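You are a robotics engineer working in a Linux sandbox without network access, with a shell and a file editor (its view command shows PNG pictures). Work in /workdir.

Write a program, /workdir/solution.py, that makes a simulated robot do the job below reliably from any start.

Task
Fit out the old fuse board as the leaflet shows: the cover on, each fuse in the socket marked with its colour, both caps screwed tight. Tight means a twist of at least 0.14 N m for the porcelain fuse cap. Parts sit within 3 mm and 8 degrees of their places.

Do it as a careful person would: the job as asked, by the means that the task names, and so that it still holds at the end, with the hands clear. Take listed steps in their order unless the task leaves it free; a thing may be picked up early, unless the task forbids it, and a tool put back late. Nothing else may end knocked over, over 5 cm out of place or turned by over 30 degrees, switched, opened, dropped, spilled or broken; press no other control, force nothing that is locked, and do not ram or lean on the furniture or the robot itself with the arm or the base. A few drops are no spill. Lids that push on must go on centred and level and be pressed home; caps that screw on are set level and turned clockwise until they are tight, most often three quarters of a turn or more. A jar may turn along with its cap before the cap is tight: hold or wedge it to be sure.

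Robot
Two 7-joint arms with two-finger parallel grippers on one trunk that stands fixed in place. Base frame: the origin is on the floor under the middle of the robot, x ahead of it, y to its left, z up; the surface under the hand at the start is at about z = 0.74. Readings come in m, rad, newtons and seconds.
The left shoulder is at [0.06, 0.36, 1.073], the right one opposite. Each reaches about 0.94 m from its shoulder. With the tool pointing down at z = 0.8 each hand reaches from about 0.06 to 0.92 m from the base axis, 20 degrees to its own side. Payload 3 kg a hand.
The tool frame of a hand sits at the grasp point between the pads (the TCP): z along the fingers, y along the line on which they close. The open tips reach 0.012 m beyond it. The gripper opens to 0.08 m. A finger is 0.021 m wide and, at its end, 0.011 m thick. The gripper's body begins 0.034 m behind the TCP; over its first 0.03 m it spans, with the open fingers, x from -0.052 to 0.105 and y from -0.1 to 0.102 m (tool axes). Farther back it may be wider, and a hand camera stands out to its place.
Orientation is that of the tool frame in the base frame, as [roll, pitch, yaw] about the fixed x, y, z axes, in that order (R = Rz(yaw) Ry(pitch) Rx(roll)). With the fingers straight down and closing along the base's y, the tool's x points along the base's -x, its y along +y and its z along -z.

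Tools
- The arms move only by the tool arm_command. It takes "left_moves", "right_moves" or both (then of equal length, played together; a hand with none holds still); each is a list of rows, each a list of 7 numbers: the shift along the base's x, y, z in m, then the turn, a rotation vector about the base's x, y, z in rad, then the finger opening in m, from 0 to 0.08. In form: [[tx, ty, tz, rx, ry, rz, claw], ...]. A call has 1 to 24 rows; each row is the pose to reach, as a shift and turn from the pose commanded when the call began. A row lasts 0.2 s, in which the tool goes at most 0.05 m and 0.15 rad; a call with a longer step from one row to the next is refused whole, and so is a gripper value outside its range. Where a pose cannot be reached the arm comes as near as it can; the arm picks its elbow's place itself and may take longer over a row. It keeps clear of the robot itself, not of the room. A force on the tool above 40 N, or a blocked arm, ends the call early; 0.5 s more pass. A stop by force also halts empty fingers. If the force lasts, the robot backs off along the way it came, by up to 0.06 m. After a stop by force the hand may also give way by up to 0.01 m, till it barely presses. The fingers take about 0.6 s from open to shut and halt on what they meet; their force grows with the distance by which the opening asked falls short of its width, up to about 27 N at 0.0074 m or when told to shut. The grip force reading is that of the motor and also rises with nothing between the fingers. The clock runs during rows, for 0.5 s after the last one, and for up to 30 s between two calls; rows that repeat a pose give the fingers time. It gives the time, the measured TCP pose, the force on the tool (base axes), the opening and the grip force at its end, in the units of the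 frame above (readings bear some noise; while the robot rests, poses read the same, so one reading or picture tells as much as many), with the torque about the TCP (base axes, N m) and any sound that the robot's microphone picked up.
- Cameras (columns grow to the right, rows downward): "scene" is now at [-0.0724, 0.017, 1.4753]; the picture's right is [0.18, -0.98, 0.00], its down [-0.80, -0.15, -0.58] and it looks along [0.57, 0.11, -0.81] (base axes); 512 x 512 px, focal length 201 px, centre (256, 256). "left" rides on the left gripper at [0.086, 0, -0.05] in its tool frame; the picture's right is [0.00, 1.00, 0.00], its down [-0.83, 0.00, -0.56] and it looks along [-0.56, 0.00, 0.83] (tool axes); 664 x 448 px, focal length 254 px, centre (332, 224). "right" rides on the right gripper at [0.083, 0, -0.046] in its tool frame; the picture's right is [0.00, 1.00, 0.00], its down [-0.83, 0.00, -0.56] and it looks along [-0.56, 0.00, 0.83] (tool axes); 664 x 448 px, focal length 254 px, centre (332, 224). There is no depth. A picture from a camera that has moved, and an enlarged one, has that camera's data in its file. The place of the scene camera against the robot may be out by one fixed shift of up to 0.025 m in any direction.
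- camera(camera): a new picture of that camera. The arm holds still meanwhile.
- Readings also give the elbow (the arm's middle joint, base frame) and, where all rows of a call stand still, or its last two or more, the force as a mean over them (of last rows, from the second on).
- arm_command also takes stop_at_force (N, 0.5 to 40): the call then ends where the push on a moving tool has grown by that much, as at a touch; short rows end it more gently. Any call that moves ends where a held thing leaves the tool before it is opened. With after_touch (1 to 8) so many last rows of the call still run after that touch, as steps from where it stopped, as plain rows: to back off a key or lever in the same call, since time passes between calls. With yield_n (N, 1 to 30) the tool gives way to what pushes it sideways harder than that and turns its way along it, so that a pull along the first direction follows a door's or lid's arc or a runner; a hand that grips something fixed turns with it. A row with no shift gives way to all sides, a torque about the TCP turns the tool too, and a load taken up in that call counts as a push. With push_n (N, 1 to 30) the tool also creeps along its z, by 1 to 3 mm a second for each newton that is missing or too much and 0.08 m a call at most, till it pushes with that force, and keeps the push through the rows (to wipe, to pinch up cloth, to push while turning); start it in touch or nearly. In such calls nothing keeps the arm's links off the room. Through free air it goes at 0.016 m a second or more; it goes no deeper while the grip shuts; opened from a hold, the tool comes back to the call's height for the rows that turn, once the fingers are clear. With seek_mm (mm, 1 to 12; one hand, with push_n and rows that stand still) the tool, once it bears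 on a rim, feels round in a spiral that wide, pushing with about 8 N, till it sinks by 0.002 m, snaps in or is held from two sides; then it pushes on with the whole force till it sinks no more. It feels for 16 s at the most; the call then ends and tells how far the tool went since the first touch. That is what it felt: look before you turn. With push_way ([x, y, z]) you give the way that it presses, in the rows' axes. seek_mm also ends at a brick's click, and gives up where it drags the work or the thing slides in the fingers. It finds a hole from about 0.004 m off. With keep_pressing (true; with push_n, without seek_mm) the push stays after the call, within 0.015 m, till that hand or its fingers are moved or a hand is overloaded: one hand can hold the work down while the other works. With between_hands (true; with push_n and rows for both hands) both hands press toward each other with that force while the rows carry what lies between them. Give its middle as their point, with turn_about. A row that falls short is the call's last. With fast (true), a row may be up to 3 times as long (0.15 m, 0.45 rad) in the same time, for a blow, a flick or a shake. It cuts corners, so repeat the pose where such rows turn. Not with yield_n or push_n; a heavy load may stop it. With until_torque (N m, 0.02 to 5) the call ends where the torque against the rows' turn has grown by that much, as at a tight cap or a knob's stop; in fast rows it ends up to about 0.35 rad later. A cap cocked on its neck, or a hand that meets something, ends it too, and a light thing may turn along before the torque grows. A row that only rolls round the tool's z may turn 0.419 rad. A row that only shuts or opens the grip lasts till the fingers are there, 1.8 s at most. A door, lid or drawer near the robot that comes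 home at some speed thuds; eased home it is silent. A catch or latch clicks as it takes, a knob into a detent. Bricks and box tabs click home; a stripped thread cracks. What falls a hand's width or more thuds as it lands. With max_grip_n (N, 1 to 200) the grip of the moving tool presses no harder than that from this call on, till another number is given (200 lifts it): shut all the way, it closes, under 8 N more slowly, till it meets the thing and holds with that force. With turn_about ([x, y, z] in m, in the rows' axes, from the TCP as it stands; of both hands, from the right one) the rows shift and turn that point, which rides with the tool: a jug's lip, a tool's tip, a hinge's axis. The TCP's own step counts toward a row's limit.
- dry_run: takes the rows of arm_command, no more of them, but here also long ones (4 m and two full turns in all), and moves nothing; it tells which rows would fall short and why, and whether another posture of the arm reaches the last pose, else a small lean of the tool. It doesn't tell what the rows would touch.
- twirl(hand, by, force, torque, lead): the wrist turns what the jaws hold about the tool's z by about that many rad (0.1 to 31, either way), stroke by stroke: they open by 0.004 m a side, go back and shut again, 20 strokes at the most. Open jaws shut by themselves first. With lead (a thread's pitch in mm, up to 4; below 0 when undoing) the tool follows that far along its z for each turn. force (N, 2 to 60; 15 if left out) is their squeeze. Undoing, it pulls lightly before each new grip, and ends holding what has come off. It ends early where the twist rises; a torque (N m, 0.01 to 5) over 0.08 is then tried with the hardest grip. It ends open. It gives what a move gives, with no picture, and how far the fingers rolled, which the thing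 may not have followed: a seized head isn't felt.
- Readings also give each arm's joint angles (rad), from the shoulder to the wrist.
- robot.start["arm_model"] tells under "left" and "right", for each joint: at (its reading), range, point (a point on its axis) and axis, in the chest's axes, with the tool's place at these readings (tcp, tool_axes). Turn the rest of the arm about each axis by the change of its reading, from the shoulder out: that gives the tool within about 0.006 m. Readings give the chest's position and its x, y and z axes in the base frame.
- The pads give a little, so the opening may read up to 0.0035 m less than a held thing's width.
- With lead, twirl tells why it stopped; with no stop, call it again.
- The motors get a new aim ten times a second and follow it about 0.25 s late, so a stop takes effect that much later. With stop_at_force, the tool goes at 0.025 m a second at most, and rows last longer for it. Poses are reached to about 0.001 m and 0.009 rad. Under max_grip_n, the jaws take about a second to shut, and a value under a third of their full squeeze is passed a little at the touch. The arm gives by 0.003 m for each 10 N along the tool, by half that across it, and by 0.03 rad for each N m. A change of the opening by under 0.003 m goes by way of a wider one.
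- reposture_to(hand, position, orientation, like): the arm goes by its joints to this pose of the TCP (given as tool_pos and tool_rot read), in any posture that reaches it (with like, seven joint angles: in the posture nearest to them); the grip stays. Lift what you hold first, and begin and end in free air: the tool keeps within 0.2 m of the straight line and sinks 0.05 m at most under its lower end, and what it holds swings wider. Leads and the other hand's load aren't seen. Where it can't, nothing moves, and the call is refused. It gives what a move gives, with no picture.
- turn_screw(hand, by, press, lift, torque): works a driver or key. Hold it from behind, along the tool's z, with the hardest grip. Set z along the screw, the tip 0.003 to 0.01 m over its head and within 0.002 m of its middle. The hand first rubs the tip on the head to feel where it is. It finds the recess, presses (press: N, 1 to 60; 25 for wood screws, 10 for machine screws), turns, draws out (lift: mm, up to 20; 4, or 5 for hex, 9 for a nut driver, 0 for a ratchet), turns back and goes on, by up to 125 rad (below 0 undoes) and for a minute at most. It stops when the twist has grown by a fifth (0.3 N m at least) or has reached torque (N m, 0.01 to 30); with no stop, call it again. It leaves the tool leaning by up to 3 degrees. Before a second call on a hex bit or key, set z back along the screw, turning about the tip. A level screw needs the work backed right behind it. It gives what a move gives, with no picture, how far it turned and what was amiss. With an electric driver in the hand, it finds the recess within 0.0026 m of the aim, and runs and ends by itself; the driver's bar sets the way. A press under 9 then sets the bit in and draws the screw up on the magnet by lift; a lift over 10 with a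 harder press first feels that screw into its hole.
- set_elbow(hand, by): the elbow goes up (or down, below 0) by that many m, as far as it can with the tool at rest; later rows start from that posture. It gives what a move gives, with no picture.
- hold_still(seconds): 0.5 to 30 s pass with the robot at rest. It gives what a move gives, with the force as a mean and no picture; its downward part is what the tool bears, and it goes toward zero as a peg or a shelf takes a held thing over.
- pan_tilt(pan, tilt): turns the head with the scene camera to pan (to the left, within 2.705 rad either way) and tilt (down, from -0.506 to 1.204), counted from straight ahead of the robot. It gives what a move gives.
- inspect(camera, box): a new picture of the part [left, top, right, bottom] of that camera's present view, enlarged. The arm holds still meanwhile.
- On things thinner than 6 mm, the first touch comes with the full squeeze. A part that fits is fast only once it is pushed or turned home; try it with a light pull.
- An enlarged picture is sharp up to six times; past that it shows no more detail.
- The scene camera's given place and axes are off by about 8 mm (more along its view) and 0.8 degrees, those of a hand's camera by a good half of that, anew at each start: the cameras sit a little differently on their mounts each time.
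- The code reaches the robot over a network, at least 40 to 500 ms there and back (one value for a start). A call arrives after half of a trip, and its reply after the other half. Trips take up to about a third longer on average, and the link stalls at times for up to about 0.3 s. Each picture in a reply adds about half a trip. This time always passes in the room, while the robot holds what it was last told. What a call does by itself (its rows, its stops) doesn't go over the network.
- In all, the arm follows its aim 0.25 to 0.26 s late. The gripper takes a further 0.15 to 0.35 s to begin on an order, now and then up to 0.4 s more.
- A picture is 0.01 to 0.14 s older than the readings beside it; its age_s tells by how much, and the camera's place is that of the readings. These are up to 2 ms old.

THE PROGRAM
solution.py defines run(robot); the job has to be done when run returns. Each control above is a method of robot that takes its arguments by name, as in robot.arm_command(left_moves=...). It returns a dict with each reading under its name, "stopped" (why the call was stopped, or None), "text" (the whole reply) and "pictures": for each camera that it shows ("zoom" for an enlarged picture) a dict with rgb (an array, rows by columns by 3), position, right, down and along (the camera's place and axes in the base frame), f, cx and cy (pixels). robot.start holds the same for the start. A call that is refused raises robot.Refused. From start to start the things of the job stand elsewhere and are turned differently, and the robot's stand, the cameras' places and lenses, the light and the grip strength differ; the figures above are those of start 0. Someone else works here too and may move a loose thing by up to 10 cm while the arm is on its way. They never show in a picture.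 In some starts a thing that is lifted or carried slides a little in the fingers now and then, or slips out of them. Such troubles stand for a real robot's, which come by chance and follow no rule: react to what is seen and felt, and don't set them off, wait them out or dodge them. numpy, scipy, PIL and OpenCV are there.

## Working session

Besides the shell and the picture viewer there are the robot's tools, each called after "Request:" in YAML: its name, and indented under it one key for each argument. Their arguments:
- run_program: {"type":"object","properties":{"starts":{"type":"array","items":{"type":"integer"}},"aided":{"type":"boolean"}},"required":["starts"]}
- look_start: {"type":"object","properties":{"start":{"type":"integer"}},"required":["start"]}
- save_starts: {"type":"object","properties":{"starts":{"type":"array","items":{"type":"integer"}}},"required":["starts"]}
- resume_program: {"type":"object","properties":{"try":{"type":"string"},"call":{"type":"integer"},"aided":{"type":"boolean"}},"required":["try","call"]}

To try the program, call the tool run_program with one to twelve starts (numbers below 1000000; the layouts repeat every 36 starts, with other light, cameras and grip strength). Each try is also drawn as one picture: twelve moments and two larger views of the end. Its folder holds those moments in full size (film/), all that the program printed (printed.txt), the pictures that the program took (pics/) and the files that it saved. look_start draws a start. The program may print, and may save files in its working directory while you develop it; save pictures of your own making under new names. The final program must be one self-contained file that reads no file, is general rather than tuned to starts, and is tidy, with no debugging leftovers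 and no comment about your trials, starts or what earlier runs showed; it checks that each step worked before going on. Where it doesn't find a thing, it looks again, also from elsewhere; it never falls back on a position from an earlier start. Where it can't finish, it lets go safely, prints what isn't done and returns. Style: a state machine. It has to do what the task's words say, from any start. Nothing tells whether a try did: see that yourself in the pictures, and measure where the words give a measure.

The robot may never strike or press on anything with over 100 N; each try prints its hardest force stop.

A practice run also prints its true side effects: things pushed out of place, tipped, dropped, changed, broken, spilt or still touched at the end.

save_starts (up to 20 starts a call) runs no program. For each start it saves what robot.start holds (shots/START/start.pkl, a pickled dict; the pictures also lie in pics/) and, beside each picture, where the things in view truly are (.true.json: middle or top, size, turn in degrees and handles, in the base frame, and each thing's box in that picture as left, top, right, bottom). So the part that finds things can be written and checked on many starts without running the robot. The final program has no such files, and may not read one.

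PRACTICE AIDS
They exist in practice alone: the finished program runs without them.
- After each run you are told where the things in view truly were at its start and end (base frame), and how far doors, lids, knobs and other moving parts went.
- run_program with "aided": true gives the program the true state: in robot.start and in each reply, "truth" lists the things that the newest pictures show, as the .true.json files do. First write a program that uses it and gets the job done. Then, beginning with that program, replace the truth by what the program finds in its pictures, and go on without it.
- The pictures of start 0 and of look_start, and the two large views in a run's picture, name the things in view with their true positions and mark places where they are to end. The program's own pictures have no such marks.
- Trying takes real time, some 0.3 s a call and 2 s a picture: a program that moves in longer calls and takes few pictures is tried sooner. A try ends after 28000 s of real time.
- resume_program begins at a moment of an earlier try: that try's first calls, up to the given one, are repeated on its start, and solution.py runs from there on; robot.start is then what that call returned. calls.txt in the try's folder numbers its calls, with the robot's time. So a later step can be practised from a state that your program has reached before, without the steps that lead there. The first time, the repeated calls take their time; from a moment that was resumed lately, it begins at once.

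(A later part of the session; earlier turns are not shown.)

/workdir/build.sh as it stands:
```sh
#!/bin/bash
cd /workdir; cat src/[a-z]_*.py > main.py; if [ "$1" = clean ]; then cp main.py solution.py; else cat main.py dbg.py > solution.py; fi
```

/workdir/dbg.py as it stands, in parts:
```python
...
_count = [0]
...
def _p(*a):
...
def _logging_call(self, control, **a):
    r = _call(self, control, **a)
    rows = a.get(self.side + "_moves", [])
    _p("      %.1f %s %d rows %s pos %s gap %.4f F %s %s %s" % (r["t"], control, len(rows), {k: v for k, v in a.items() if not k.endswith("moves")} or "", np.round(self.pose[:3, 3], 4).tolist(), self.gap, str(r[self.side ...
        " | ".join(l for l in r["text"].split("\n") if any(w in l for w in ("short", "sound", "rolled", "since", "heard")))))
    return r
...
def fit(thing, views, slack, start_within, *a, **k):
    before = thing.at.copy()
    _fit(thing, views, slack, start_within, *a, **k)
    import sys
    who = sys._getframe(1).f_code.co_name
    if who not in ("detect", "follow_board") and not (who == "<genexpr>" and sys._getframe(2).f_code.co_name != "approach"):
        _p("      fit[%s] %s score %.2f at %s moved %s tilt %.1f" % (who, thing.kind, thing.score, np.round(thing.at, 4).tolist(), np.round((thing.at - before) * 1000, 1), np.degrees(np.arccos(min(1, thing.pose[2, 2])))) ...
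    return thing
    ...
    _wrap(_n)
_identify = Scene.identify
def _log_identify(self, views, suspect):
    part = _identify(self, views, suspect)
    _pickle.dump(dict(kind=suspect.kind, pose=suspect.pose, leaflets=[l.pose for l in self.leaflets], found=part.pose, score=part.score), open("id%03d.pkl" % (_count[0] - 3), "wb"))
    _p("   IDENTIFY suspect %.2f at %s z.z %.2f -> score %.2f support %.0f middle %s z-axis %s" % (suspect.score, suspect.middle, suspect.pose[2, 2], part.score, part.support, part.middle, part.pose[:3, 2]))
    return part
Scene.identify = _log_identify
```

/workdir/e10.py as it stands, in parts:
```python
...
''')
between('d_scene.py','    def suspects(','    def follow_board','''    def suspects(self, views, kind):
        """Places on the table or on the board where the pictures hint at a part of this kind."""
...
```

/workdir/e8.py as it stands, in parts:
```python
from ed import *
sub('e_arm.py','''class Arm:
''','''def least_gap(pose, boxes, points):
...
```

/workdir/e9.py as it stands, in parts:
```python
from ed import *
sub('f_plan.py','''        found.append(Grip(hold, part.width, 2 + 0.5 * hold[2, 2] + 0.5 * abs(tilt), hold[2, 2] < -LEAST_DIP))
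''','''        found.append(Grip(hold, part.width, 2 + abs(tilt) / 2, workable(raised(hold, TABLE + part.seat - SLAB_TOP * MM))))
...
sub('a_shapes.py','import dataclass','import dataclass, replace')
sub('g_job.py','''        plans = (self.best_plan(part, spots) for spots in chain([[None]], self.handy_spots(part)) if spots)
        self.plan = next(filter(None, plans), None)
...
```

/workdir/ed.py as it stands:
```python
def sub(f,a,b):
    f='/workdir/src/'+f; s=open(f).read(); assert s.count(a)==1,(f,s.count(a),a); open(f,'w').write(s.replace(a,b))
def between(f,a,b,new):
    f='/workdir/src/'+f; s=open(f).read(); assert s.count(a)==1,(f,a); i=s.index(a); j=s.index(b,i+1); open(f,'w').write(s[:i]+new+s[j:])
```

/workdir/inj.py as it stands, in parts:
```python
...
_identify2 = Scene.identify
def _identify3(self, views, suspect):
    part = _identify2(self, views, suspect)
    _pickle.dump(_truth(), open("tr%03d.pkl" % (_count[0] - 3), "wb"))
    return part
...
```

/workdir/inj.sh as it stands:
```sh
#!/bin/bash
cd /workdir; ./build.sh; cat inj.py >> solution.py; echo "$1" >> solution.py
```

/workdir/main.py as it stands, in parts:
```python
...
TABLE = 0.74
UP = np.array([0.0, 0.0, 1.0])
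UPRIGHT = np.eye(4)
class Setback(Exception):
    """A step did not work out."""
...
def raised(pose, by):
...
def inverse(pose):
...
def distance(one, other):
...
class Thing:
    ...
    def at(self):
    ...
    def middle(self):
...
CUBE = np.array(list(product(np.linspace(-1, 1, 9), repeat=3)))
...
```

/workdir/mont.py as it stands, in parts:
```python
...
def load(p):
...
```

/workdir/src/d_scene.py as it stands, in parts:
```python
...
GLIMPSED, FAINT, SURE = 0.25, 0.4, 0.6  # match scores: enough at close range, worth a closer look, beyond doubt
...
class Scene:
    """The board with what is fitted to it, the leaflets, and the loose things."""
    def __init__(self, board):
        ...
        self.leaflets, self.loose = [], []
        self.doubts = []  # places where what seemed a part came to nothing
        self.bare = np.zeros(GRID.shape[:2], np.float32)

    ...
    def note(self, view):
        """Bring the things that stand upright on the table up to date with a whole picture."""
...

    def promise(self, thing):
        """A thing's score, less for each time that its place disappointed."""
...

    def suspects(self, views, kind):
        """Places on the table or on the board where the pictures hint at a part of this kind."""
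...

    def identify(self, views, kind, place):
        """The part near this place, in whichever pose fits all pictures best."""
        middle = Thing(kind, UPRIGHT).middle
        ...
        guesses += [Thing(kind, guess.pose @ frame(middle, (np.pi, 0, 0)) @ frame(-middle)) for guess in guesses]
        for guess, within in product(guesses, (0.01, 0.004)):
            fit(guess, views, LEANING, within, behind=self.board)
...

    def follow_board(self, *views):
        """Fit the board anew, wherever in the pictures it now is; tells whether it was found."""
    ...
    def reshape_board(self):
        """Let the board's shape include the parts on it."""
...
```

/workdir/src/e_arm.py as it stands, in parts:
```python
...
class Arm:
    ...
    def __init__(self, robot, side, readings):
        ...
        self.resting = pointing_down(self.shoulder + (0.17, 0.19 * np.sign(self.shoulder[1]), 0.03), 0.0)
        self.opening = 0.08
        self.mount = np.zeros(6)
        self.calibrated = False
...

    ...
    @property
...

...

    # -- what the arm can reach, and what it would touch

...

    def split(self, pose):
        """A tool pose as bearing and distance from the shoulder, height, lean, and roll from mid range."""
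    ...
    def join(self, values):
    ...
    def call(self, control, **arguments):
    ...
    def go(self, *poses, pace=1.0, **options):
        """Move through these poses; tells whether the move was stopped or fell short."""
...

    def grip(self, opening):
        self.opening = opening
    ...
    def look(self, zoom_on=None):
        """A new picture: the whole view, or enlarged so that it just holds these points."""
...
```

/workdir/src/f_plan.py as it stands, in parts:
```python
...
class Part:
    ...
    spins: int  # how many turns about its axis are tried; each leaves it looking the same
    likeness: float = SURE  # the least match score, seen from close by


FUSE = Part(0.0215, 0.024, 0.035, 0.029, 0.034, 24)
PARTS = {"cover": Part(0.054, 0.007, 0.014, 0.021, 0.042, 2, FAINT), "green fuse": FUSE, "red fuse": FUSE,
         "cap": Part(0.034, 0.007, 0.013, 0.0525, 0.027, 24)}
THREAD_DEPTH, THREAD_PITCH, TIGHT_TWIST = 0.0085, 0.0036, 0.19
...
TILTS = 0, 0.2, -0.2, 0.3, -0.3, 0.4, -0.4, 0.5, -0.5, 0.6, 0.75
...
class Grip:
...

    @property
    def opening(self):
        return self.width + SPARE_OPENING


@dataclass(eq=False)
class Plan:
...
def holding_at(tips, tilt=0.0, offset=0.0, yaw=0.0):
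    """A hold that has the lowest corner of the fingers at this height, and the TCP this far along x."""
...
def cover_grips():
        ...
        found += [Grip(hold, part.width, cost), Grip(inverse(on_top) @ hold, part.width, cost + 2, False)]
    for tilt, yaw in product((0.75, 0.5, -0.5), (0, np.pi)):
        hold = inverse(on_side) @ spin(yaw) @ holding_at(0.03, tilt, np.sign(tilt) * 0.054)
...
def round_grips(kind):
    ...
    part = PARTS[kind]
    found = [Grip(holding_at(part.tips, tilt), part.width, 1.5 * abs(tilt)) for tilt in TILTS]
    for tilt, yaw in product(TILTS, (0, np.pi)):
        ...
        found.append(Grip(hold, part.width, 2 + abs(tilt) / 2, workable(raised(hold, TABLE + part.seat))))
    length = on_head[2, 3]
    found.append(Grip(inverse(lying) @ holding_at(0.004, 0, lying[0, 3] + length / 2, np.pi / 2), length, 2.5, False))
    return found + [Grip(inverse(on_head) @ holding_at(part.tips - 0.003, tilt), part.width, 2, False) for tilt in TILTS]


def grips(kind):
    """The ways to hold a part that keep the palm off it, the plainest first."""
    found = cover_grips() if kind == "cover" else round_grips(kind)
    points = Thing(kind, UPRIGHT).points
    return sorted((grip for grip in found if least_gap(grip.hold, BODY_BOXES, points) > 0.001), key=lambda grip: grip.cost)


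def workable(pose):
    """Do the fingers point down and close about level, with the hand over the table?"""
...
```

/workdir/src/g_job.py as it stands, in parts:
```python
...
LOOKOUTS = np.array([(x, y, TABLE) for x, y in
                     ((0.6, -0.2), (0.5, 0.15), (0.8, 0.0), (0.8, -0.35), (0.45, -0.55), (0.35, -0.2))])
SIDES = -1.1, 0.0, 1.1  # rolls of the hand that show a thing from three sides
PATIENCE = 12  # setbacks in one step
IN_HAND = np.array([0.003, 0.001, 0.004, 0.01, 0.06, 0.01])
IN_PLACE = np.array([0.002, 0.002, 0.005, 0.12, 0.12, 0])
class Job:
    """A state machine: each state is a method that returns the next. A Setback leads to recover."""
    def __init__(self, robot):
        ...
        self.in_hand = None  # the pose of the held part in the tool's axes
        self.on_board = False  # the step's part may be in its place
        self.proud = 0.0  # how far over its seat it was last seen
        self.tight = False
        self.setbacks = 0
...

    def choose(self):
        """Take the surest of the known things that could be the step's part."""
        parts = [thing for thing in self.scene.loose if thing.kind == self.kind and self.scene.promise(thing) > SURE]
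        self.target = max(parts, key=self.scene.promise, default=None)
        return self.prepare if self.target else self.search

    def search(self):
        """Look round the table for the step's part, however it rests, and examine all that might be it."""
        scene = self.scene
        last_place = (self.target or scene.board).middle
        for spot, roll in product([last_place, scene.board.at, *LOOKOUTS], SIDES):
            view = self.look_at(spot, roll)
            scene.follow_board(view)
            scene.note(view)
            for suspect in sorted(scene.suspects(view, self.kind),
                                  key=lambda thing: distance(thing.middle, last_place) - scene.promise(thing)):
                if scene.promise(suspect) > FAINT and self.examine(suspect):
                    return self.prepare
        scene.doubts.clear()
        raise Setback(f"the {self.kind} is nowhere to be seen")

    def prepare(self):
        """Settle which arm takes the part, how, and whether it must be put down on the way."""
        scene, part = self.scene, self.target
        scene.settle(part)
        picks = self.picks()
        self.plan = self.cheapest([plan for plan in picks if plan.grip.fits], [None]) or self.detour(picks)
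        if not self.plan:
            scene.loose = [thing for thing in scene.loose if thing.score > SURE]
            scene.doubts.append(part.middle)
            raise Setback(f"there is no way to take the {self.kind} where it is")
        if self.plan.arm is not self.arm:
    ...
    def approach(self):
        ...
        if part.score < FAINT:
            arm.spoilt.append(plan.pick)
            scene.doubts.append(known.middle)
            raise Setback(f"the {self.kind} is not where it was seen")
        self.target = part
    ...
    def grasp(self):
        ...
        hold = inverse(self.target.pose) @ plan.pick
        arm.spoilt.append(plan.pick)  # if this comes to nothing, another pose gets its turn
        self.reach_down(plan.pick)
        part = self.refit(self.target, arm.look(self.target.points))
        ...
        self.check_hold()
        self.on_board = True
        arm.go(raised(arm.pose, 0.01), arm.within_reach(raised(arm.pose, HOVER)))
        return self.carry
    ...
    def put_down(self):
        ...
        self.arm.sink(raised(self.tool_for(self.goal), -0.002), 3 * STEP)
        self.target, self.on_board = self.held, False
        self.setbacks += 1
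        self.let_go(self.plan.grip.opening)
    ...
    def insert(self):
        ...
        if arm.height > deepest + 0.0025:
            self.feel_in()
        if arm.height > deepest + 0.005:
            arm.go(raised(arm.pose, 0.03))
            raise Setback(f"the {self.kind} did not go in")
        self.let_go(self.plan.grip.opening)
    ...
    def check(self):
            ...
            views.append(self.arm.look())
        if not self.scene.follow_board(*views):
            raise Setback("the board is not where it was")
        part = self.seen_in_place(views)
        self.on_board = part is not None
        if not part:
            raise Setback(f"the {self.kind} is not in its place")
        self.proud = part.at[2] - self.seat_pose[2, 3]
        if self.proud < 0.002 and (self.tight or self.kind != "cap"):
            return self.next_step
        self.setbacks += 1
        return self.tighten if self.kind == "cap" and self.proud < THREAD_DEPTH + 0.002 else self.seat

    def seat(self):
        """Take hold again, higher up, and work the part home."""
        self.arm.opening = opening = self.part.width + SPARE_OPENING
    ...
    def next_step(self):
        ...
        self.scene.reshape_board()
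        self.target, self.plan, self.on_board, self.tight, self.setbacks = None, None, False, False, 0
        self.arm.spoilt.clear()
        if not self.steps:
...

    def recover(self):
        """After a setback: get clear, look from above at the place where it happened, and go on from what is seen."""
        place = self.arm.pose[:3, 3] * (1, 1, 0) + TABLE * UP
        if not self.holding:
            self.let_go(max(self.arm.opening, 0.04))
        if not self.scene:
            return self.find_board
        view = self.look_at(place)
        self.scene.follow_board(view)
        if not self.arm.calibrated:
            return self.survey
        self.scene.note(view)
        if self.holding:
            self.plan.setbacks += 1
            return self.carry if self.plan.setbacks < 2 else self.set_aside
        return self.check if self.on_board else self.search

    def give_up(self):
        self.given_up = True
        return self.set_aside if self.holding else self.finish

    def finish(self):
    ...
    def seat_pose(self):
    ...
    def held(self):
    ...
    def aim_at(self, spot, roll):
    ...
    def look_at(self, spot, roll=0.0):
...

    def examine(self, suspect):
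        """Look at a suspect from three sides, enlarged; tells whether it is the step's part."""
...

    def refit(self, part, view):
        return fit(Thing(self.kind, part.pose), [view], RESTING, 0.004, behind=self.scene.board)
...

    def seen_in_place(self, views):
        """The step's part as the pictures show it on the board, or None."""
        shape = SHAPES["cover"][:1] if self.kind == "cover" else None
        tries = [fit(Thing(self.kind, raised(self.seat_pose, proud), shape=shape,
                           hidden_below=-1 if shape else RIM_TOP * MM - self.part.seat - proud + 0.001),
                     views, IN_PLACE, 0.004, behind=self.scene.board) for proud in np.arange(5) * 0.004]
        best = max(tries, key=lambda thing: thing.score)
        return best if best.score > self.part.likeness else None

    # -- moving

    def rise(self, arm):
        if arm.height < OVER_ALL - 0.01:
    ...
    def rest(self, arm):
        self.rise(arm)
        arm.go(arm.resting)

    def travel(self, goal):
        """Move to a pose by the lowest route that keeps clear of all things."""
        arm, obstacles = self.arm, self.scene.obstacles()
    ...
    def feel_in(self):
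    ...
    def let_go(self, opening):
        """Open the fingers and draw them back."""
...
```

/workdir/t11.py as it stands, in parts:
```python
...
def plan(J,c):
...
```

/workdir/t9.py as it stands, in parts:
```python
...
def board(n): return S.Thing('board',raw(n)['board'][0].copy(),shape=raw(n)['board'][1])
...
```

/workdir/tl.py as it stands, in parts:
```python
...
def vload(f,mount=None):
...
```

View /workdir/start0/pics/000_scene.png

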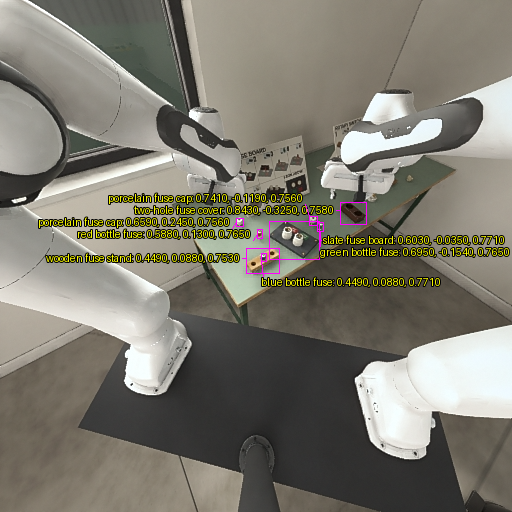

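```bash
cd /workdir; cat > e12.py <<'E'
from ed import *
sub('d_scene.py','''        self.doubts = []  # places where what seemed a part came to nothing
''','')
between('d_scene.py','    def promise(','    def suspects','')
sub('d_scene.py','''    def identify(self, views, kind, place):
        """The part near this place, in whichever pose fits all pictures best."""''','''    def identify(self, views, kind, place, likely):
        """The part near this place, in whichever pose fits all pictures best; the likely ones are tried as well."""''')
sub('d_scene.py','''        for guess, within in product(guesses, (0.01, 0.004)):''','''        guesses += likely
        for guess, within in product(guesses, (0.01, 0.004)):''')
G='g_job.py'
sub(G,'''        self.on_board = False  # the step's part may be in its place
        self.proud = 0.0  # how far over its seat it was last seen
''','''        self.last_place = None  # where to begin a search
        self.proud = 0.0  # how far over its seat the part was last seen
        self.pressed = False  # seat has had its try
''')
between(G,'    def choose(','    def prepare','''    def choose(self):
        """Take the surest of the known things that could be the step's part."""
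        parts = [thing for thing in self.scene.loose if thing.kind == self.kind and thing.score > SURE]
        self.target = max(parts, key=lambda thing: thing.score, default=None)
        self.last_place = self.scene.board.at
        return self.prepare if self.target else self.search

    def search(self):
        """Look round the table for the step's part, however it rests, and examine all that might be it."""
        scene, examined = self.scene, []
        for spot in [self.last_place, scene.board.at, *LOOKOUTS]:
            views = [self.look_at(spot, roll) for roll in SIDES]
            scene.follow_board(*views)
            for view in views:
                scene.note(view)
            seat = Thing(self.kind, self.seat_pose).middle
            places = [*scene.suspects(views, self.kind)[:3], seat]
            for place in sorted(places, key=lambda place: distance(place, self.last_place)):
                if all(distance(place, other) > 0.02 for other in examined):
                    examined.append(place)
                    self.target = self.examine(place)
                    if self.target:
                        return self.check if self.sits_level(self.target) else self.prepare
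        self.setbacks += PATIENCE // 2
        raise Setback(f"the {self.kind} is nowhere to be seen")

''')
sub(G,'''            scene.doubts.append(part.middle)
''','')
sub(G,'''            arm.spoilt.append(plan.pick)
            scene.doubts.append(known.middle)
''','')
sub(G,'''        arm.spoilt.append(plan.pick)  # if this comes to nothing, another pose gets its turn
''','')
sub(G,'''        self.on_board = True
''','''        self.pressed = False
''')
sub(G,'''        self.target, self.on_board = self.held, False
''','''        self.last_place = self.held.middle
''')
between(G,'        if not self.scene.follow_board(*views):\n            raise Setback("the board is not where it was")\n        part = self.seen','    def seat(','''        if not self.scene.follow_board(*views):
            raise Setback("the board is not where it was")
        self.target = part = self.seen_in_place(views)
        if part.score < self.part.likeness:
            raise Setback(f"the {self.kind} is not in its place")
        self.proud = part.at[2] - self.seat_pose[2, 3]
        if self.sits_level(part) and self.proud < 0.002 and (self.tight or self.kind != "cap"):
            return self.next_step
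        self.setbacks += 1
        if self.kind == "cap" and self.proud < THREAD_DEPTH + 0.002 and self.sits_level(part):
            return self.tighten
        return self.seat if self.sits_level(part) and not self.pressed else self.prepare

''')
sub(G,'''        self.feel_in()
        self.let_go(opening)
''','''        self.feel_in()
        self.pressed = True
        self.let_go(opening)
''')
sub(G,'''        self.target, self.plan, self.on_board, self.tight, self.setbacks = None, None, False, False, 0
''','''        self.plan, self.tight, self.setbacks = None, False, 0
''')
between(G,'    def recover(','    def give_up','''    def recover(self):
        """After a setback: get clear, and go on from what is seen of the place where it happened."""
        arm = self.arm
        self.last_place = arm.pose[:3, 3] * (1, 1, 0) + TABLE * UP
        if not self.holding:
            self.let_go(max(arm.opening, 0.04))
        if arm.wound_up:
            self.rest(arm)
        if not self.scene:
            return self.find_board
        if self.holding:
            self.scene.follow_board(self.look_at(self.scene.board.at))
            self.plan.setbacks += 1
            return self.carry if self.plan.setbacks < 2 else self.set_aside
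        if self.plan:
            arm.spoilt.append(self.plan.pick)
        if not arm.calibrated:
            self.scene.follow_board(self.look_at(self.scene.board.at))
        return self.search if arm.calibrated else self.survey

''')
between(G,'    def examine(','    def refit','''    def examine(self, place):
        """Look at a place from three sides, enlarged; gives the step's part if it is there."""
        around = place + (0.03 + Thing(self.kind, UPRIGHT).radius) * CUBE[np.abs(CUBE).sum(1) == 1]
        views = []
        for roll in SIDES:
            self.aim_at(place, roll)
            views.append(self.arm.look(around))
        part = self.scene.identify(views, self.kind, place, [self.seen_in_place(views)])
        return part if part.score > self.part.likeness and part.support > LEAST_SUPPORT else None

''')
between(G,'    def seen_in_place(','    # -- moving','''    def seen_in_place(self, views):
        """The best match for the step's part in its place on the board."""
        return max((fit(Thing(self.kind, raised(self.seat_pose, proud)), views, IN_PLACE, 0.004, behind=self.scene.board)
                    for proud in np.arange(5) * 0.004), key=lambda thing: thing.score)

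    def sits_level(self, part):
        """Is the part upright over its seat, and no higher than where it enters?"""
        pose = inverse(self.seat_pose) @ part.pose
        off = Thing(self.kind, pose).middle[:2]
        return pose[2, 2] > np.cos(self.part.lean) and np.linalg.norm(off) < 0.005 and pose[2, 3] < 0.02

''')
sub(G,'''        self.rise(arm)
        arm.go(arm.resting)
''','''        self.rise(arm)
        arm.go(arm.resting)
        if arm.wound_up:
            arm.unwind()
''')
sub(G,'PATIENCE = 12','LEAST_SUPPORT = 25\nPATIENCE = 12')
sub('e_arm.py','''    # -- what the arm can reach''','''    @property
    def wound_up(self):
        """Have the joints along the upper arm or the forearm turned far against their neighbours?"""
        return np.abs(self.readings[f"{self.side}_joint angles"])[[2, 4]].max() > 1.5

    # -- what the arm can reach''')
sub('e_arm.py','''    def grip(self, opening):''','''    def unwind(self):
        """Take up the first posture again, with the tool where it is."""
        side = self.side
        self.call("reposture_to", hand=side, position=self.readings[f"{side}_tool_pos"],
                  orientation=self.readings[f"{side}_tool_rot"], like=self.first_posture)

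    def grip(self, opening):''')
sub('e_arm.py','''        self.opening = 0.08
        self.mount''','''        self.first_posture = model["at"]
        self.opening = 0.08
        self.mount''')
F='f_plan.py'
sub(F,'''    likeness: float''','''    lean: float  # the most by which it may seem to lean in its place
    likeness: float''')
sub(F,'0.034, 24)\nPARTS','0.034, 24, 0.2)\nPARTS')
sub(F,'0.042, 2, FAINT)','0.042, 2, 0.07, FAINT)')
sub(F,'0.027, 24)}','0.027, 24, 0.1)}')
sub(F,'''    for tilt, yaw in product((0.75, 0.5, -0.5), (0, np.pi)):''','''    found += [Grip(holding_at(part.tips_home + 0.004, tilt), part.width, 1.5) for tilt in (0, 0.3, -0.3)]
    for tilt, yaw in product((0.75, 0.5, -0.5), (0, np.pi)):''')
between(F,'    found = [Grip(holding_at(part.tips, tilt), part.width, 1.5 * abs(tilt)) for tilt in TILTS]','def grips(','''    length = on_head[2, 3]
    found = [Grip(inverse(lying) @ holding_at(0.004, 0, lying[0, 3] + length / 2, np.pi / 2), length, 2.5, False)]
    for tilt, (higher, cost) in product(TILTS, ((0, 0), (1, 1))):  # higher up, it may be taken out of a corner
        tips = part.tips_home + 0.002 if higher else part.tips
        found += [Grip(holding_at(tips, tilt), part.width, cost + 1.5 * abs(tilt)),
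                  Grip(inverse(on_head) @ holding_at(tips - 0.003, tilt), part.width, cost + 2, False)]
        for yaw in (0, np.pi):
            hold = inverse(lying) @ holding_at(0.004 + 0.0025 * higher, tilt, lying[0, 3] + part.tips + 0.014, yaw)
            found.append(Grip(hold, part.width, cost + 2 + abs(tilt) / 2, workable(raised(hold, TABLE + part.seat))))
    return found


''')
s=open('/workdir/dbg.py').read()
i=s.index('_identify = Scene.identify')
s=s[:i]+'''_identify = Scene.identify
def _log_identify(self, views, kind, place, likely):
    part = _identify(self, views, kind, place, likely)
    _pickle.dump(dict(kind=kind, place=place, leaflets=[l.pose for l in self.leaflets], found=part.pose, score=part.score), open("id%03d.pkl" % (_count[0] - 3), "wb"))
    _p("   IDENTIFY v%d at %s -> score %.2f support %.0f middle %s z-axis %s tilt %.0f" % (_count[0] - 3, place, part.score, part.support, part.middle, part.pose[:3, 2], np.degrees(np.arccos(np.clip(part.pose[2, 2], -1, 1)))))
    return part
Scene.identify = _log_identify
'''
s=s.replace('''" Tz %.2f" % self.twist,''','''" Tz %.2f" % self.twist + (" J%s" % np.round(r[self.side + "_joint angles"], 1).tolist() if self.wound_up or control == "reposture_to" else ""),''')
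s=s.replace('''if who not in ("detect", "follow_board")''','''if who not in ("detect", "follow_board", "identify")''').replace('''not (who == "<genexpr>" and sys._getframe(2).f_code.co_name != "approach")''','''not (who == "<genexpr>" and sys._getframe(2).f_code.co_name not in ("approach", "seen_in_place"))''')
open('/workdir/dbg.py','w').write(s)
s=open('/workdir/inj.py').read()
s=s.replace('def _identify3(self, views, suspect):\n    part = _identify2(self, views, suspect)','def _identify3(self, *a):\n    part = _identify2(self, *a)')
open('/workdir/inj.py','w').write(s)
E
python3 e12.py; ./build.sh; grep -n "on_board\b\|doubts\|promise" src/*.py | grep -v place_on; python3 -c "import main"
cat > u5.py <<'E'
# seen_in_place statistics: present vs absent
import sys,re,glob
from tl import *
def pairs(run):
    L=open(run+'/log.txt').read().split('\n')
    for i,l in enumerate(L):
        m=re.match(r"[\d.]+ CHECK \[\('(.*)', (.*)\)\]",l)
        if m:
            vs=[x.split()[0] for x in L[i+1:i+9] if re.match(r'v\d\d\d ',x.strip())][:2]
            if len(vs)==2: yield m[1],eval(m[2]),vs
for run in sorted(sum((glob.glob(a) for a in sys.argv[1:]),[])):
    lab=eval(re.search(r"leaflets:.*(\('\w+', '\w+'\))",open(run+'/log.txt').read())[1]); out=[]
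    for kind,label,vs in list(pairs(run))[:7]:
        views=[vload(f'{run}/{v}.pkl') for v in vs]; p=pickle.load(open(f'{run}/{vs[0]}.pkl','rb'))
        sc=S.Scene(S.Thing('board',p['board'][0],shape=p['board'][1])); sc.labels=lab; sc.follow_board(*views)
        j=S.Job.__new__(S.Job); j.scene=sc
        def score(k,l,full=True):
            j.steps=[(k,l)]; b=j.seen_in_place(views)
            return '%.2f'%b.score+('@%.1f/%.0f%s'%((b.at[2]-j.seat_pose[2,3])*1000,np.degrees(np.arccos(min(1,b.pose[2,2]))),'' if j.sits_level(b) else '!') if full else '')
        out.append(kind[:3]+' '+score(kind,label))
        if kind=='cover':
            sc.fitted[None]='cover'; sc.reshape_board(); out.append('('+score('green fuse','green',0)+' '+score('red fuse','red',0)+')')
        elif kind!='cap':
            sc.fitted[None]='cover'; sc.fitted[label]=kind; sc.reshape_board(); out.append('('+score('cap',label,0)+')')
    print(run[5:],' '.join(out),flush=True)
E
export OMP_NUM_THREADS=1 OPENBLAS_NUM_THREADS=1; python3 u5.py 'runs/027*' 'runs/035*' > a.out & python3 u5.py 'runs/029*' 'runs/028*'; wait; cat a.out
```

```text
027_start1 cov 0.85@-1.3/0 (0.21 0.29)
027_start11 cov 0.76@-1.1/1 (0.24 0.28)
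027_start12 cov 0.82@-0.9/0 (0.33 0.28)
027_start14 cov 0.81@-1.1/1 (0.22 0.27)
027_start3 cov 0.88@-1.0/0 (0.35 0.21)
027_start8 cov 0.78@-1.6/2 (0.31 0.28)
035_start1 cov 0.85@3.9/12! (0.21 0.19) cov 0.82@4.3/12! (0.22 0.16) cov 0.84@4.1/12! (0.22 0.17) cov 0.87@3.9/12! (0.24 0.20) cov 0.84@4.2/12! (0.23 0.16) cov 0.83@4.2/12! (0.25 0.17) cov 0.84@4.1/12! (0.21 0.17)
035_start12 cov 0.18@8.2/4 (0.33 0.19) cov 0.75@-0.8/1 (0.34 0.24) gre 0.45@-3.3/5 (0.22) gre 0.96@-0.1/2 (0.26)
035_start26 cov 0.10@17.7/6! (0.14 0.10) cov 0.09@17.9/4! (0.13 0.11) cov 0.10@17.2/10! (0.15 0.09) cov 0.10@15.0/10! (0.15 0.09) cov 0.09@18.4/9! (0.14 0.08) cov 0.09@17.7/10! (0.16 0.10) cov 0.09@19.0/4 (0.13 0.10)
035_start3 cov 0.20@0.6/1 (0.35 0.16) cov 0.86@-0.7/0 (0.36 0.24) gre 0.53@-2.8/5 (0.21)Traceback (most recent call last):
  File "/workdir/u5.py", line 12, in <module>
    lab=eval(re.search(r"leaflets:.*(\('\w+', '\w+'\))",open(run+'/log.txt').read())[1]); out=[]
                                                        ~~~~^^^^^^^^^^^^^^^^
FileNotFoundError: [Errno 2] No such file or directory: 'runs/028_start3/log.txt'
```

```bash
cd /workdir; sed -i "s/return '%.2f'%b.score+/return '%.2f,%.0f'%(b.score,b.support)+/" u5.py; export OMP_NUM_THREADS=1 OPENBLAS_NUM_THREADS=1; python3 u5.py 'runs/022*' 'runs/035_start3' 'runs/035_start12' > a.out 2>&1 & python3 u5.py 'runs/029*'; wait; cat a.out
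```

```text
029_start36 cov 0.82,131@-1.2/1 (0.27,-40 0.24,-49) gre 0.95,71@-0.5/1 (0.20,-83) red 0.92,75@3.8/9 (0.20,-64) red 0.95,69@-0.4/1 (0.19,-57) cap 0.78,64@9.1/4 cap 0.77,44@0.1/2 cap 0.99,100@8.3/1
029_start38 cov 0.91,160@-0.9/0 (0.24,-36 0.25,-48) gre 0.95,66@4.4/14! (0.27,-56) gre 0.98,70@4.5/15! (0.23,-60) gre 0.97,65@-0.7/3 (0.21,-68) red 0.97,68@-0.7/3 (0.29,-32) cap 0.95,84@8.2/0 cap 0.76,38@-0.4/3
029_start40 cov 0.81,127@-0.9/1 (0.19,-66 0.27,-42) gre 1.00,75@-0.4/1 (0.19,-84) red 0.97,74@4.3/13! (0.22,-44) red 0.98,71@-0.6/1 (0.22,-52) cap 0.88,75@7.5/1 cap 0.73,35@-0.8/3
029_start45 cov 0.86,142@-0.7/1 (0.20,-50 0.29,-37) gre 0.95,65@-0.7/3 (0.27,-57) red 0.96,72@4.0/12! (0.28,-23) red 0.94,65@3.4/12! (0.25,-39) red 0.95,63@-0.7/3 (0.25,-43) cap 0.93,79@7.9/0 cap 0.71,31@-0.5/3
029_start47 cov 0.76,104@-2.3/2 (0.21,-65 0.25,-50) gre 0.91,59@-1.4/3 (0.24,-28) red 0.96,68@-0.9/3 (0.23,-42) cap 0.95,87@7.4/1 cap 0.77,42@-0.7/3
029_start55 
029_start56 cov 0.84,138@-0.7/2 (0.33,-32 0.25,-40) gre 0.92,63@-0.1/2 (0.24,-66) red 0.97,78@4.2/10 (0.19,-53) red 0.96,69@0.2/1 (0.23,-46) cap 0.82,66@9.0/1 cap 0.75,36@0.4/3 cap 0.95,88@8.7/1
029_start70 
022_start0 cov 0.89,148@-2.0/1 (0.36,-22 0.24,-43) gre 0.98,65@-1.1/2 (0.23,-58) red 0.96,64@-1.0/2 (0.19,-51) cap 0.90,70@7.6/2 cap 0.76,36@-1.3/4 cap 0.88,87@8.7/2 cap 0.87,89@9.0/2
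022_start10 cov 0.79,115@-1.1/0 (0.22,-50 0.26,-47) gre 0.98,74@-0.1/1 (0.27,-27) red 1.00,75@-0.4/1 (0.25,-55) cap 0.93,85@8.3/1 cap 0.82,49@-0.6/1 cap 0.96,81@8.1/2 cap 0.80,46@-0.2/2
022_start15 cov 0.77,108@-1.0/1 (0.28,-40 0.35,-22) gre 0.95,67@0.1/1 (0.23,-70) red 0.98,73@-0.1/1 (0.18,-92) cap 0.86,69@8.4/1 cap 0.69,30@-0.4/1 cap 0.88,75@8.1/1 cap 0.74,37@-0.4/1
022_start16 cov 0.87,148@-0.6/0 (0.17,-62 0.19,-63) gre 0.98,73@-0.3/3 (0.25,-30) red 0.98,73@-0.3/2 (0.24,-46) cap 0.92,86@8.4/2 cap 0.71,35@-0.4/4 cap 0.93,83@8.2/1 cap 0.73,39@-0.3/4
022_start17 cov 0.96,177@-1.4/1 (0.29,-34 0.26,-41) gre 0.99,70@-1.1/1 (0.21,-70) red 1.00,71@-1.4/2 (0.19,-82) cap 0.95,87@7.7/1 cap 0.78,43@-1.2/3 cap 0.94,84@8.1/1 cap 0.75,39@-0.8/3
022_start18 cov 0.87,145@-1.2/1 (0.20,-54 0.26,-45) gre 0.96,69@-0.4/2 (0.24,-27) red 0.99,71@-0.7/3 (0.21,-55) cap 0.92,82@8.0/2 cap 0.76,41@-0.5/3 cap 0.87,70@8.1/1 cap 0.73,36@-0.5/5
022_start20 cov 0.85,140@-1.6/1 (0.30,-38 0.21,-45) gre 0.92,61@-1.0/2 (0.28,-54) red 0.96,65@-1.0/2 (0.22,-47) cap 0.89,86@9.1/5 cap 0.87,81@9.0/4 cap 0.91,91@9.1/4 cap 0.88,83@8.9/3
022_start34 cov 0.91,161@-1.5/1 (0.27,-38 0.28,-40) gre 0.91,67@4.0/13! (0.41,-9)
022_start5 cov 0.79,223@9.0/4! (0.25,-49 0.21,-63) cov 0.94,171@-0.8/1 (0.22,-52 0.24,-45) gre 0.99,70@-0.1/2 (0.25,-66) red 0.95,65@0.2/2 (0.26,-39) cap 0.92,78@8.4/0 cap 0.78,42@-0.4/4 cap 0.85,60@8.5/0
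022_start7 cov 0.84,137@-0.9/0 (0.22,-63 0.24,-53) gre 0.93,67@-0.2/2 (0.24,-71) red 0.96,68@-0.3/2 (0.28,-41) cap 0.88,79@8.7/2 cap 0.72,35@-0.8/3 cap 0.87,67@8.4/1 cap 0.72,33@-0.8/3
035_start12 cov 0.18,-237@8.2/4 (0.33,-26 0.19,-55) cov 0.75,97@-0.8/1 (0.34,-25 0.24,-41) gre 0.45,-6@-3.3/5 (0.22,-54) gre 0.96,67@-0.1/2 (0.26,-54)
035_start3 cov 0.20,-123@0.6/1 (0.35,-31 0.16,-52) cov 0.86,147@-0.7/0 (0.36,-29 0.24,-43) gre 0.53,4@-2.8/5 (0.21,-49)
```

```bash
cd /workdir; cat > e13.py <<'E'
from ed import *
G='g_job.py'; F='f_plan.py'
sub(F,'24, 0.2)\nPARTS','24, 0.35)\nPARTS')
sub(F,'2, 0.07, FAINT)','2, 0.1, FAINT)')
sub(F,'24, 0.1)}','24, 0.13)}')
sub(F,'the most by which it may seem to lean in its place','if it leans more than this in its place, it is taken out again')
sub(G,'self.pressed = False  # seat has had its try','self.presses = 0  # how often it was worked home since it was put in')
sub(G,'        self.pressed = False\n','        self.presses = 0\n')
sub(G,'self.pressed = True','self.presses += 1')
sub(G,'not self.pressed else','self.presses < 3 else')
sub(G,'for proud in np.arange(5) * 0.004), key=lambda thing: thing.score)','for proud in np.arange(5) * 0.004), key=lambda thing: thing.support)')
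sub(G,'np.linalg.norm(off) < 0.005','np.linalg.norm(off) < 0.008')
E
python3 e13.py; ./build.sh;  export OMP_NUM_THREADS=1 OPENBLAS_NUM_THREADS=1; python3 u5.py 'runs/022_start1*' 'runs/035_start3' 'runs/035_start12' > a.out 2>&1 & python3 u5.py 'runs/029*'; wait; cat a.out; sed -i 's/th=sc.identify(V,d\[.kind.\],place)/th=sc.identify(V,d["kind"],place,[])/' u2.py; ./inj.sh 'DROP={"cover":0.8,"green fuse":0.7,"red fuse":0.4,"cap":0.6}; LIFT_SHARE=0.3'
```

```text
029_start36 cov 0.82,131@-1.2/1 (0.27,-40 0.24,-49) gre 0.95,71@-0.5/1 (0.17,-39) red 0.92,75@3.8/9 (0.18,-59) red 0.95,69@-0.4/1 (0.19,-57) cap 0.78,64@9.1/4 cap 0.77,44@0.1/2 cap 0.99,101@8.3/1
029_start38 cov 0.91,160@-0.9/0 (0.24,-36 0.24,-44) gre 0.95,66@4.4/14 (0.13,-40) gre 0.98,70@4.5/15 (0.19,-35) gre 0.97,65@-0.7/3 (0.11,-47) red 0.97,68@-0.7/3 (0.29,-32) cap 0.95,84@8.2/0 cap 0.76,38@-0.4/3
029_start40 cov 0.81,127@-0.9/1 (0.17,-64 0.27,-42) gre 1.00,75@-0.4/1 (0.07,-52) red 0.97,74@4.3/13 (0.22,-44) red 0.98,72@-0.6/2 (0.22,-52) cap 0.88,75@7.5/1 cap 0.73,35@-0.8/3
029_start45 cov 0.86,142@-0.7/1 (0.20,-50 0.29,-37) gre 0.95,65@-0.7/3 (0.18,-33) red 0.96,72@4.0/12 (0.28,-23) red 0.94,65@3.4/12 (0.25,-39) red 0.95,63@-0.7/3 (0.24,-42) cap 0.93,79@8.0/1 cap 0.71,31@-0.5/3
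029_start47 cov 0.76,104@-2.3/2 (0.16,-58 0.24,-49) gre 0.91,59@-1.4/3 (0.24,-28) red 0.96,68@-0.9/3 (0.23,-42) cap 0.95,87@7.4/1 cap 0.77,42@-0.7/3
029_start55 
029_start56 cov 0.84,138@-0.7/2 (0.33,-32 0.00,0) gre 0.92,63@-0.1/2 (0.18,-36) red 0.97,78@4.2/10 (0.19,-53) red 0.96,69@0.2/1 (0.23,-46) cap 0.82,66@9.0/1 cap 0.75,36@0.4/3 cap 0.95,88@8.7/1
029_start70 
022_start10 cov 0.78,115@-1.1/0 (0.22,-50 0.26,-47) gre 0.98,74@-0.1/1 (0.27,-27) red 1.00,75@-0.4/1 (0.22,-47) cap 0.93,91@8.6/4 cap 0.82,49@-0.6/1 cap 0.96,81@8.1/2 cap 0.80,46@-0.2/2
022_start15 cov 0.77,108@-1.0/1 (0.28,-40 0.35,-22) gre 0.95,67@0.1/1 (0.09,-62) red 0.98,73@-0.1/1 (0.13,-45) cap 0.86,69@8.4/1 cap 0.69,30@-0.4/1 cap 0.88,75@8.1/1 cap 0.74,37@-0.4/1
022_start16 cov 0.87,149@-0.7/0 (0.17,-62 0.19,-63) gre 0.98,73@-0.3/3 (0.25,-30) red 0.98,73@-0.3/2 (0.24,-46) cap 0.92,86@8.4/2 cap 0.71,35@-0.4/4 cap 0.93,83@8.2/1 cap 0.73,39@-0.3/4
022_start17 cov 0.96,177@-1.4/1 (0.29,-34 0.26,-41) gre 0.99,70@-1.1/1 (0.09,-47) red 1.00,71@-1.4/2 (0.18,-61) cap 0.95,87@7.7/1 cap 0.78,43@-1.2/3 cap 0.94,84@8.1/1 cap 0.75,39@-0.8/3
022_start18 cov 0.87,145@-1.2/1 (0.20,-54 0.26,-45) gre 0.96,69@-0.4/2 (0.24,-27) red 0.99,71@-0.7/3 (0.21,-55) cap 0.92,82@8.0/2 cap 0.76,41@-0.5/3 cap 0.87,70@8.1/1 cap 0.73,36@-0.5/5
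035_start12 cov 0.13,-146@-1.1/6! (0.33,-26 0.19,-55) cov 0.75,97@-0.8/1 (0.34,-25 0.24,-41) gre 0.45,-6@-3.3/5 (0.18,-48) gre 0.96,67@-0.1/2 (0.26,-54)
035_start3 cov 0.20,-123@0.6/1 (0.35,-31 0.00,0) cov 0.86,147@-0.7/0 (0.36,-29 0.24,-43) gre 0.53,4@-2.8/5 (0.17,-39)
```

Request:
run_program:
  starts: [1,26,3,12,8,14]
  aided: true

```text
start 1: the program ran to its end; ended at 680 s after 362 calls; force stops 0; side effects: none; picture: runs/036_start1/film.png
truly, at the start (base frame, m): slate fuse board middle [0.635, -0.02, 0.771], turned -83.0 degrees; two-hole fuse cover middle [0.81, -0.173, 0.758], turned -44.0 degrees; red bottle fuse middle [0.511, 0.099, 0.765], turned -59.0 degrees; green bottle fuse middle [0.578, 0.141, 0.765], turned -47.0 degrees; porcelain fuse cap middle [0.431, 0.004, 0.756], turned -47.0 degrees; porcelain fuse cap middle [0.747, 0.074, 0.756], turned -39.0 degrees; blue bottle fuse middle [0.449, 0.088, 0.771], turned 135.0 degrees; wooden fuse stand middle [0.449, 0.088, 0.753], turned -45.0 degrees; fuse board leaflet middle [0.824, 0.25, 0.873], turned -32.0 degrees
truly, at the end (base frame, m): slate fuse board middle [0.634, -0.02, 0.771], turned -83.0 degrees; two-hole fuse cover middle [0.65, -0.019, 0.779], turned -83.0 degrees; red bottle fuse middle [0.654, -0.049, 0.794], turned 115.0 degrees; green bottle fuse middle [0.646, 0.012, 0.794], turned -135.0 degrees; porcelain fuse cap middle [0.654, -0.049, 0.809], turned 143.0 degrees; porcelain fuse cap middle [0.646, 0.012, 0.809], turned 92.0 degrees; blue bottle fuse middle [0.449, 0.088, 0.771], turned 135.0 degrees; wooden fuse stand middle [0.449, 0.088, 0.753], turned -45.0 degrees; fuse board leaflet middle [0.824, 0.25, 0.873], turned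 -32.0 degrees
Setback in carry: the green fuse is not in the fingers
Setback in carry: the arm did not get to its pose
Setback in approach: the arm did not get to its pose
Setback in carry: the arm did not get to its pose
The board is fitted out.

start 26: the program ran to its end; ended at 728 s after 314 calls; force stops 0; side effects: none; picture: runs/036_start26/film.png
truly, at the start (base frame, m): slate fuse board middle [0.58, -0.064, 0.771], turned -41.0 degrees; two-hole fuse cover middle [0.71, -0.312, 0.758], turned -65.0 degrees; red bottle fuse middle [0.453, 0.157, 0.765], turned -97.0 degrees; green bottle fuse middle [0.35, 0.027, 0.765], turned -26.0 degrees; porcelain fuse cap middle [0.593, 0.087, 0.756], turned -134.0 degrees; porcelain fuse cap middle [0.653, -0.215, 0.756], turned 46.0 degrees; fuse board leaflet middle [0.847, 0.158, 0.873], turned -28.0 degrees; blue bottle fuse middle [0.414, 0.053, 0.771], turned 135.0 degrees; wooden fuse stand middle [0.414, 0.053, 0.753], turned -45.0 degrees
truly, at the end (base frame, m): slate fuse board middle [0.58, -0.064, 0.771], turned -41.0 degrees; two-hole fuse cover middle [0.591, -0.052, 0.779], turned -41.0 degrees; red bottle fuse middle [0.473, 0.077, 0.751], turned -167.0 degrees; green bottle fuse middle [0.567, -0.031, 0.794], turned -95.0 degrees; porcelain fuse cap middle [0.593, 0.087, 0.756], turned -134.0 degrees; porcelain fuse cap middle [0.653, -0.215, 0.756], turned 46.0 degrees; blue bottle fuse middle [0.414, 0.053, 0.771], turned 135.0 degrees; wooden fuse stand middle [0.414, 0.053, 0.753], turned -45.0 degrees
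Setback in carry: the arm did not get to its pose
Setback in approach: the arm did not get to its pose
Setback in approach: the arm did not get to its pose
Setback in approach: the arm did not get to its pose
Setback in approach: the arm did not get to its pose
Setback in approach: the arm did not get to its pose
Setback in approach: the arm did not get to its pose
Setback in carry: the red fuse is not in the fingers
Setback in prepare: there is no way to take the red fuse where it is
Setback in prepare: there is no way to take the red fuse where it is
Setback in prepare: there is no way to take the red fuse where it is
Setback in prepare: there is no way to take the red fuse where it is
Setback in prepare: there is no way to take the red fuse where it is
Setback in prepare: there is no way to take the red fuse where it is
Not done: red fuse (red socket), cap (green socket), cap (red socket)

start 3: the program ran to its end; ended at 527 s after 250 calls; force stops 0; side effects: fuse green on the floor; picture: runs/036_start3/film.png
truly, at the start (base frame, m): slate fuse board middle [0.567, -0.161, 0.771], turned 143.0 degrees; two-hole fuse cover middle [0.529, -0.355, 0.758], turned -40.0 degrees; red bottle fuse middle [0.511, 0.035, 0.765], turned 173.0 degrees; green bottle fuse middle [0.402, -0.145, 0.765], turned 102.0 degrees; porcelain fuse cap middle [0.625, 0.163, 0.756], turned -15.0 degrees; porcelain fuse cap middle [0.398, -0.235, 0.756], turned 150.0 degrees; blue bottle fuse middle [0.48, 0.145, 0.771], turned 90.0 degrees; wooden fuse stand middle [0.48, 0.145, 0.753], turned -90.0 degrees; fuse board leaflet middle [0.85, -0.077, 0.873], turned -85.0 degrees; porcelain switch insert middle [0.49, -0.63, 0.764], turned -65.0 degrees
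truly, at the end (base frame, m): slate fuse board middle [0.567, -0.161, 0.771], turned 143.0 degrees; two-hole fuse cover middle [0.557, -0.174, 0.779], turned 143.0 degrees; red bottle fuse middle [0.511, 0.035, 0.765], turned 173.0 degrees; porcelain fuse cap middle [0.625, 0.163, 0.756], turned -15.0 degrees; porcelain fuse cap middle [0.398, -0.235, 0.756], turned 150.0 degrees
Setback in carry: the cover is not in the fingers
Setback in carry: the arm did not get to its pose
Setback in search: the green fuse is nowhere to be seen
Setback in search: the green fuse is nowhere to be seen
Not done: green fuse (green socket), red fuse (red socket), cap (green socket), cap (red socket)

start 12: the program ran to its end; ended at 977 s after 478 calls; force stops 0; side effects: none; picture: runs/036_start12/film.png
truly, at the start (base frame, m): slate fuse board middle [0.515, -0.079, 0.771], turned -176.0 degrees; two-hole fuse cover middle [0.504, -0.332, 0.758], turned 100.0 degrees; red bottle fuse middle [0.402, 0.195, 0.765], turned 9.0 degrees; green bottle fuse middle [0.456, 0.029, 0.765], turned -143.0 degrees; porcelain fuse cap middle [0.664, -0.153, 0.756], turned -111.0 degrees; porcelain fuse cap middle [0.49, -0.222, 0.756], turned -129.0 degrees; blue bottle fuse middle [0.48, 0.145, 0.771], turned 90.0 degrees; wooden fuse stand middle [0.48, 0.145, 0.753], turned -90.0 degrees; fuse board leaflet middle [0.826, -0.065, 0.873], turned -95.0 degrees
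truly, at the end (base frame, m): slate fuse board middle [0.516, -0.079, 0.771], turned -176.0 degrees; two-hole fuse cover middle [0.516, -0.095, 0.779], turned 4.0 degrees; red bottle fuse middle [0.486, -0.097, 0.794], turned 25.0 degrees; green bottle fuse middle [0.548, -0.093, 0.794], turned -175.0 degrees; porcelain fuse cap middle [0.486, -0.097, 0.809], turned 15.0 degrees; porcelain fuse cap middle [0.548, -0.092, 0.809], turned 109.0 degrees; blue bottle fuse middle [0.48, 0.145, 0.771], turned 90.0 degrees; wooden fuse stand middle [0.48, 0.145, 0.753], turned -90.0 degrees; fuse board leaflet middle [0.826, -0.065, 0.873], turned -95.0 degrees; porcelain switch insert middle [0.49, -0.63, 0.764], turned -65.0 degrees
Setback in carry: the arm did not get to its pose
Setback in carry: the arm did not get to its pose
Setback in approach: the arm did not get to its pose
Setback in approach: the arm did not get to its pose
Setback in approach: the arm did not get to its pose
Setback in approach: the arm did not get to its pose
Setback in approach: the arm did not get to its pose
Setback in approach: the arm did not get to its pose
Setback in approach: the cap is not where it was seen
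The board is fitted out.

start 8: the program ran to its end; ended at 612 s after 293 calls; force stops 0; side effects: none; picture: runs/036_start8/film.png
truly, at the start (base frame, m): slate fuse board middle [0.455, -0.171, 0.771], turned 89.0 degrees; two-hole fuse cover middle [0.454, -0.458, 0.758], turned -81.0 degrees; red bottle fuse middle [0.445, 0.016, 0.765], turned 36.0 degrees; green bottle fuse middle [0.334, -0.07, 0.765], turned -95.0 degrees; porcelain fuse cap middle [0.522, 0.129, 0.756], turned -4.0 degrees; porcelain fuse cap middle [0.509, -0.326, 0.756], turned 155.0 degrees; fuse board leaflet middle [0.763, -0.222, 0.873], turned -88.0 degrees; blue bottle fuse middle [0.38, 0.045, 0.771], turned 90.0 degrees; wooden fuse stand middle [0.38, 0.045, 0.753], turned -90.0 degrees
truly, at the end (base frame, m): slate fuse board middle [0.455, -0.171, 0.771], turned 89.0 degrees; two-hole fuse cover middle [0.44, -0.17, 0.779], turned 90.0 degrees; red bottle fuse middle [0.44, -0.139, 0.794], turned 19.0 degrees; green bottle fuse middle [0.438, -0.201, 0.794], turned -1.0 degrees; porcelain fuse cap middle [0.522, 0.129, 0.756], turned -4.0 degrees; porcelain fuse cap middle [0.305, -0.223, 0.756], turned -36.0 degrees; blue bottle fuse middle [0.38, 0.045, 0.771], turned 90.0 degrees; wooden fuse stand middle [0.38, 0.045, 0.753], turned -90.0 degrees; fuse board leaflet middle [0.763, -0.222, 0.873], turned -88.0 degrees
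Setback in carry: the cover is not in the fingers
Setback in carry: the arm did not get to its pose
Setback in carry: the arm did not get to its pose
Setback in carry: the arm did not get to its pose
Setback in carry: the board is not where it was
Setback in carry: the board is not where it was
Setback in put_down: the cap cannot be brought to its place as it is held
Setback in carry: the cap cannot be brought to its place as it is held
Setback in carry: the cap cannot be brought to its place as it is held
Setback in carry: the cap cannot be brought to its place as it is held
Setback in carry: the cap cannot be brought to its place as it is held
Setback in carry: the cap cannot be brought to its place as it is held
Setback in carry: the cap cannot be brought to its place as it is held
Setback in carry: the cap cannot be brought to its place as it is held
Setback in carry: the cap cannot be brought to its place as it is held
Setback in carry: the cap cannot be brought to its place as it is held
Setback in carry: the cap cannot be brought to its place as it is held
Not done: cap (green socket), cap (red socket)

start 14: the program ran to its end; ended at 1092 s after 445 calls; force stops 0; side effects: none; picture: runs/036_start14/film.png
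truly, at the start (base frame, m): slate fuse board middle [0.366, -0.109, 0.771], turned -82.0 degrees; two-hole fuse cover middle [0.374, -0.42, 0.758], turned -162.0 degrees; red bottle fuse middle [0.473, 0.128, 0.765], turned 111.0 degrees; green bottle fuse middle [0.449, 0.23, 0.765], turned 81.0 degrees; porcelain fuse cap middle [0.517, -0.006, 0.756], turned 94.0 degrees; porcelain fuse cap middle [0.591, -0.077, 0.756], turned -136.0 degrees; blue bottle fuse middle [0.38, 0.145, 0.771], turned 90.0 degrees; fuse board leaflet middle [0.747, -0.165, 0.873], turned -89.0 degrees; wooden fuse stand middle [0.38, 0.145, 0.753], turned -90.0 degrees
truly, at the end (base frame, m): slate fuse board middle [0.365, -0.11, 0.771], turned -84.0 degrees; two-hole fuse cover middle [0.381, -0.108, 0.779], turned -83.0 degrees; red bottle fuse middle [0.384, -0.139, 0.794], turned 34.0 degrees; green bottle fuse middle [0.378, -0.078, 0.794], turned -95.0 degrees; porcelain fuse cap middle [0.384, -0.139, 0.808], turned 159.0 degrees; porcelain fuse cap middle [0.377, -0.078, 0.809], turned 28.0 degrees; blue bottle fuse middle [0.38, 0.145, 0.771], turned 90.0 degrees; wooden fuse stand middle [0.379, 0.145, 0.753], turned -89.0 degrees; fuse board leaflet middle [0.747, -0.165, 0.873], turned -89.0 degrees
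Setback in carry: the green fuse is not in the fingers
Setback in prepare: there is no way to take the green fuse where it is
Setback in carry: the arm did not get to its pose
Setback in approach: the cap is not where it was seen
Setback in carry: the arm did not get to its pose
Setback in grasp: the fingers did not get down
The board is fitted out.
```

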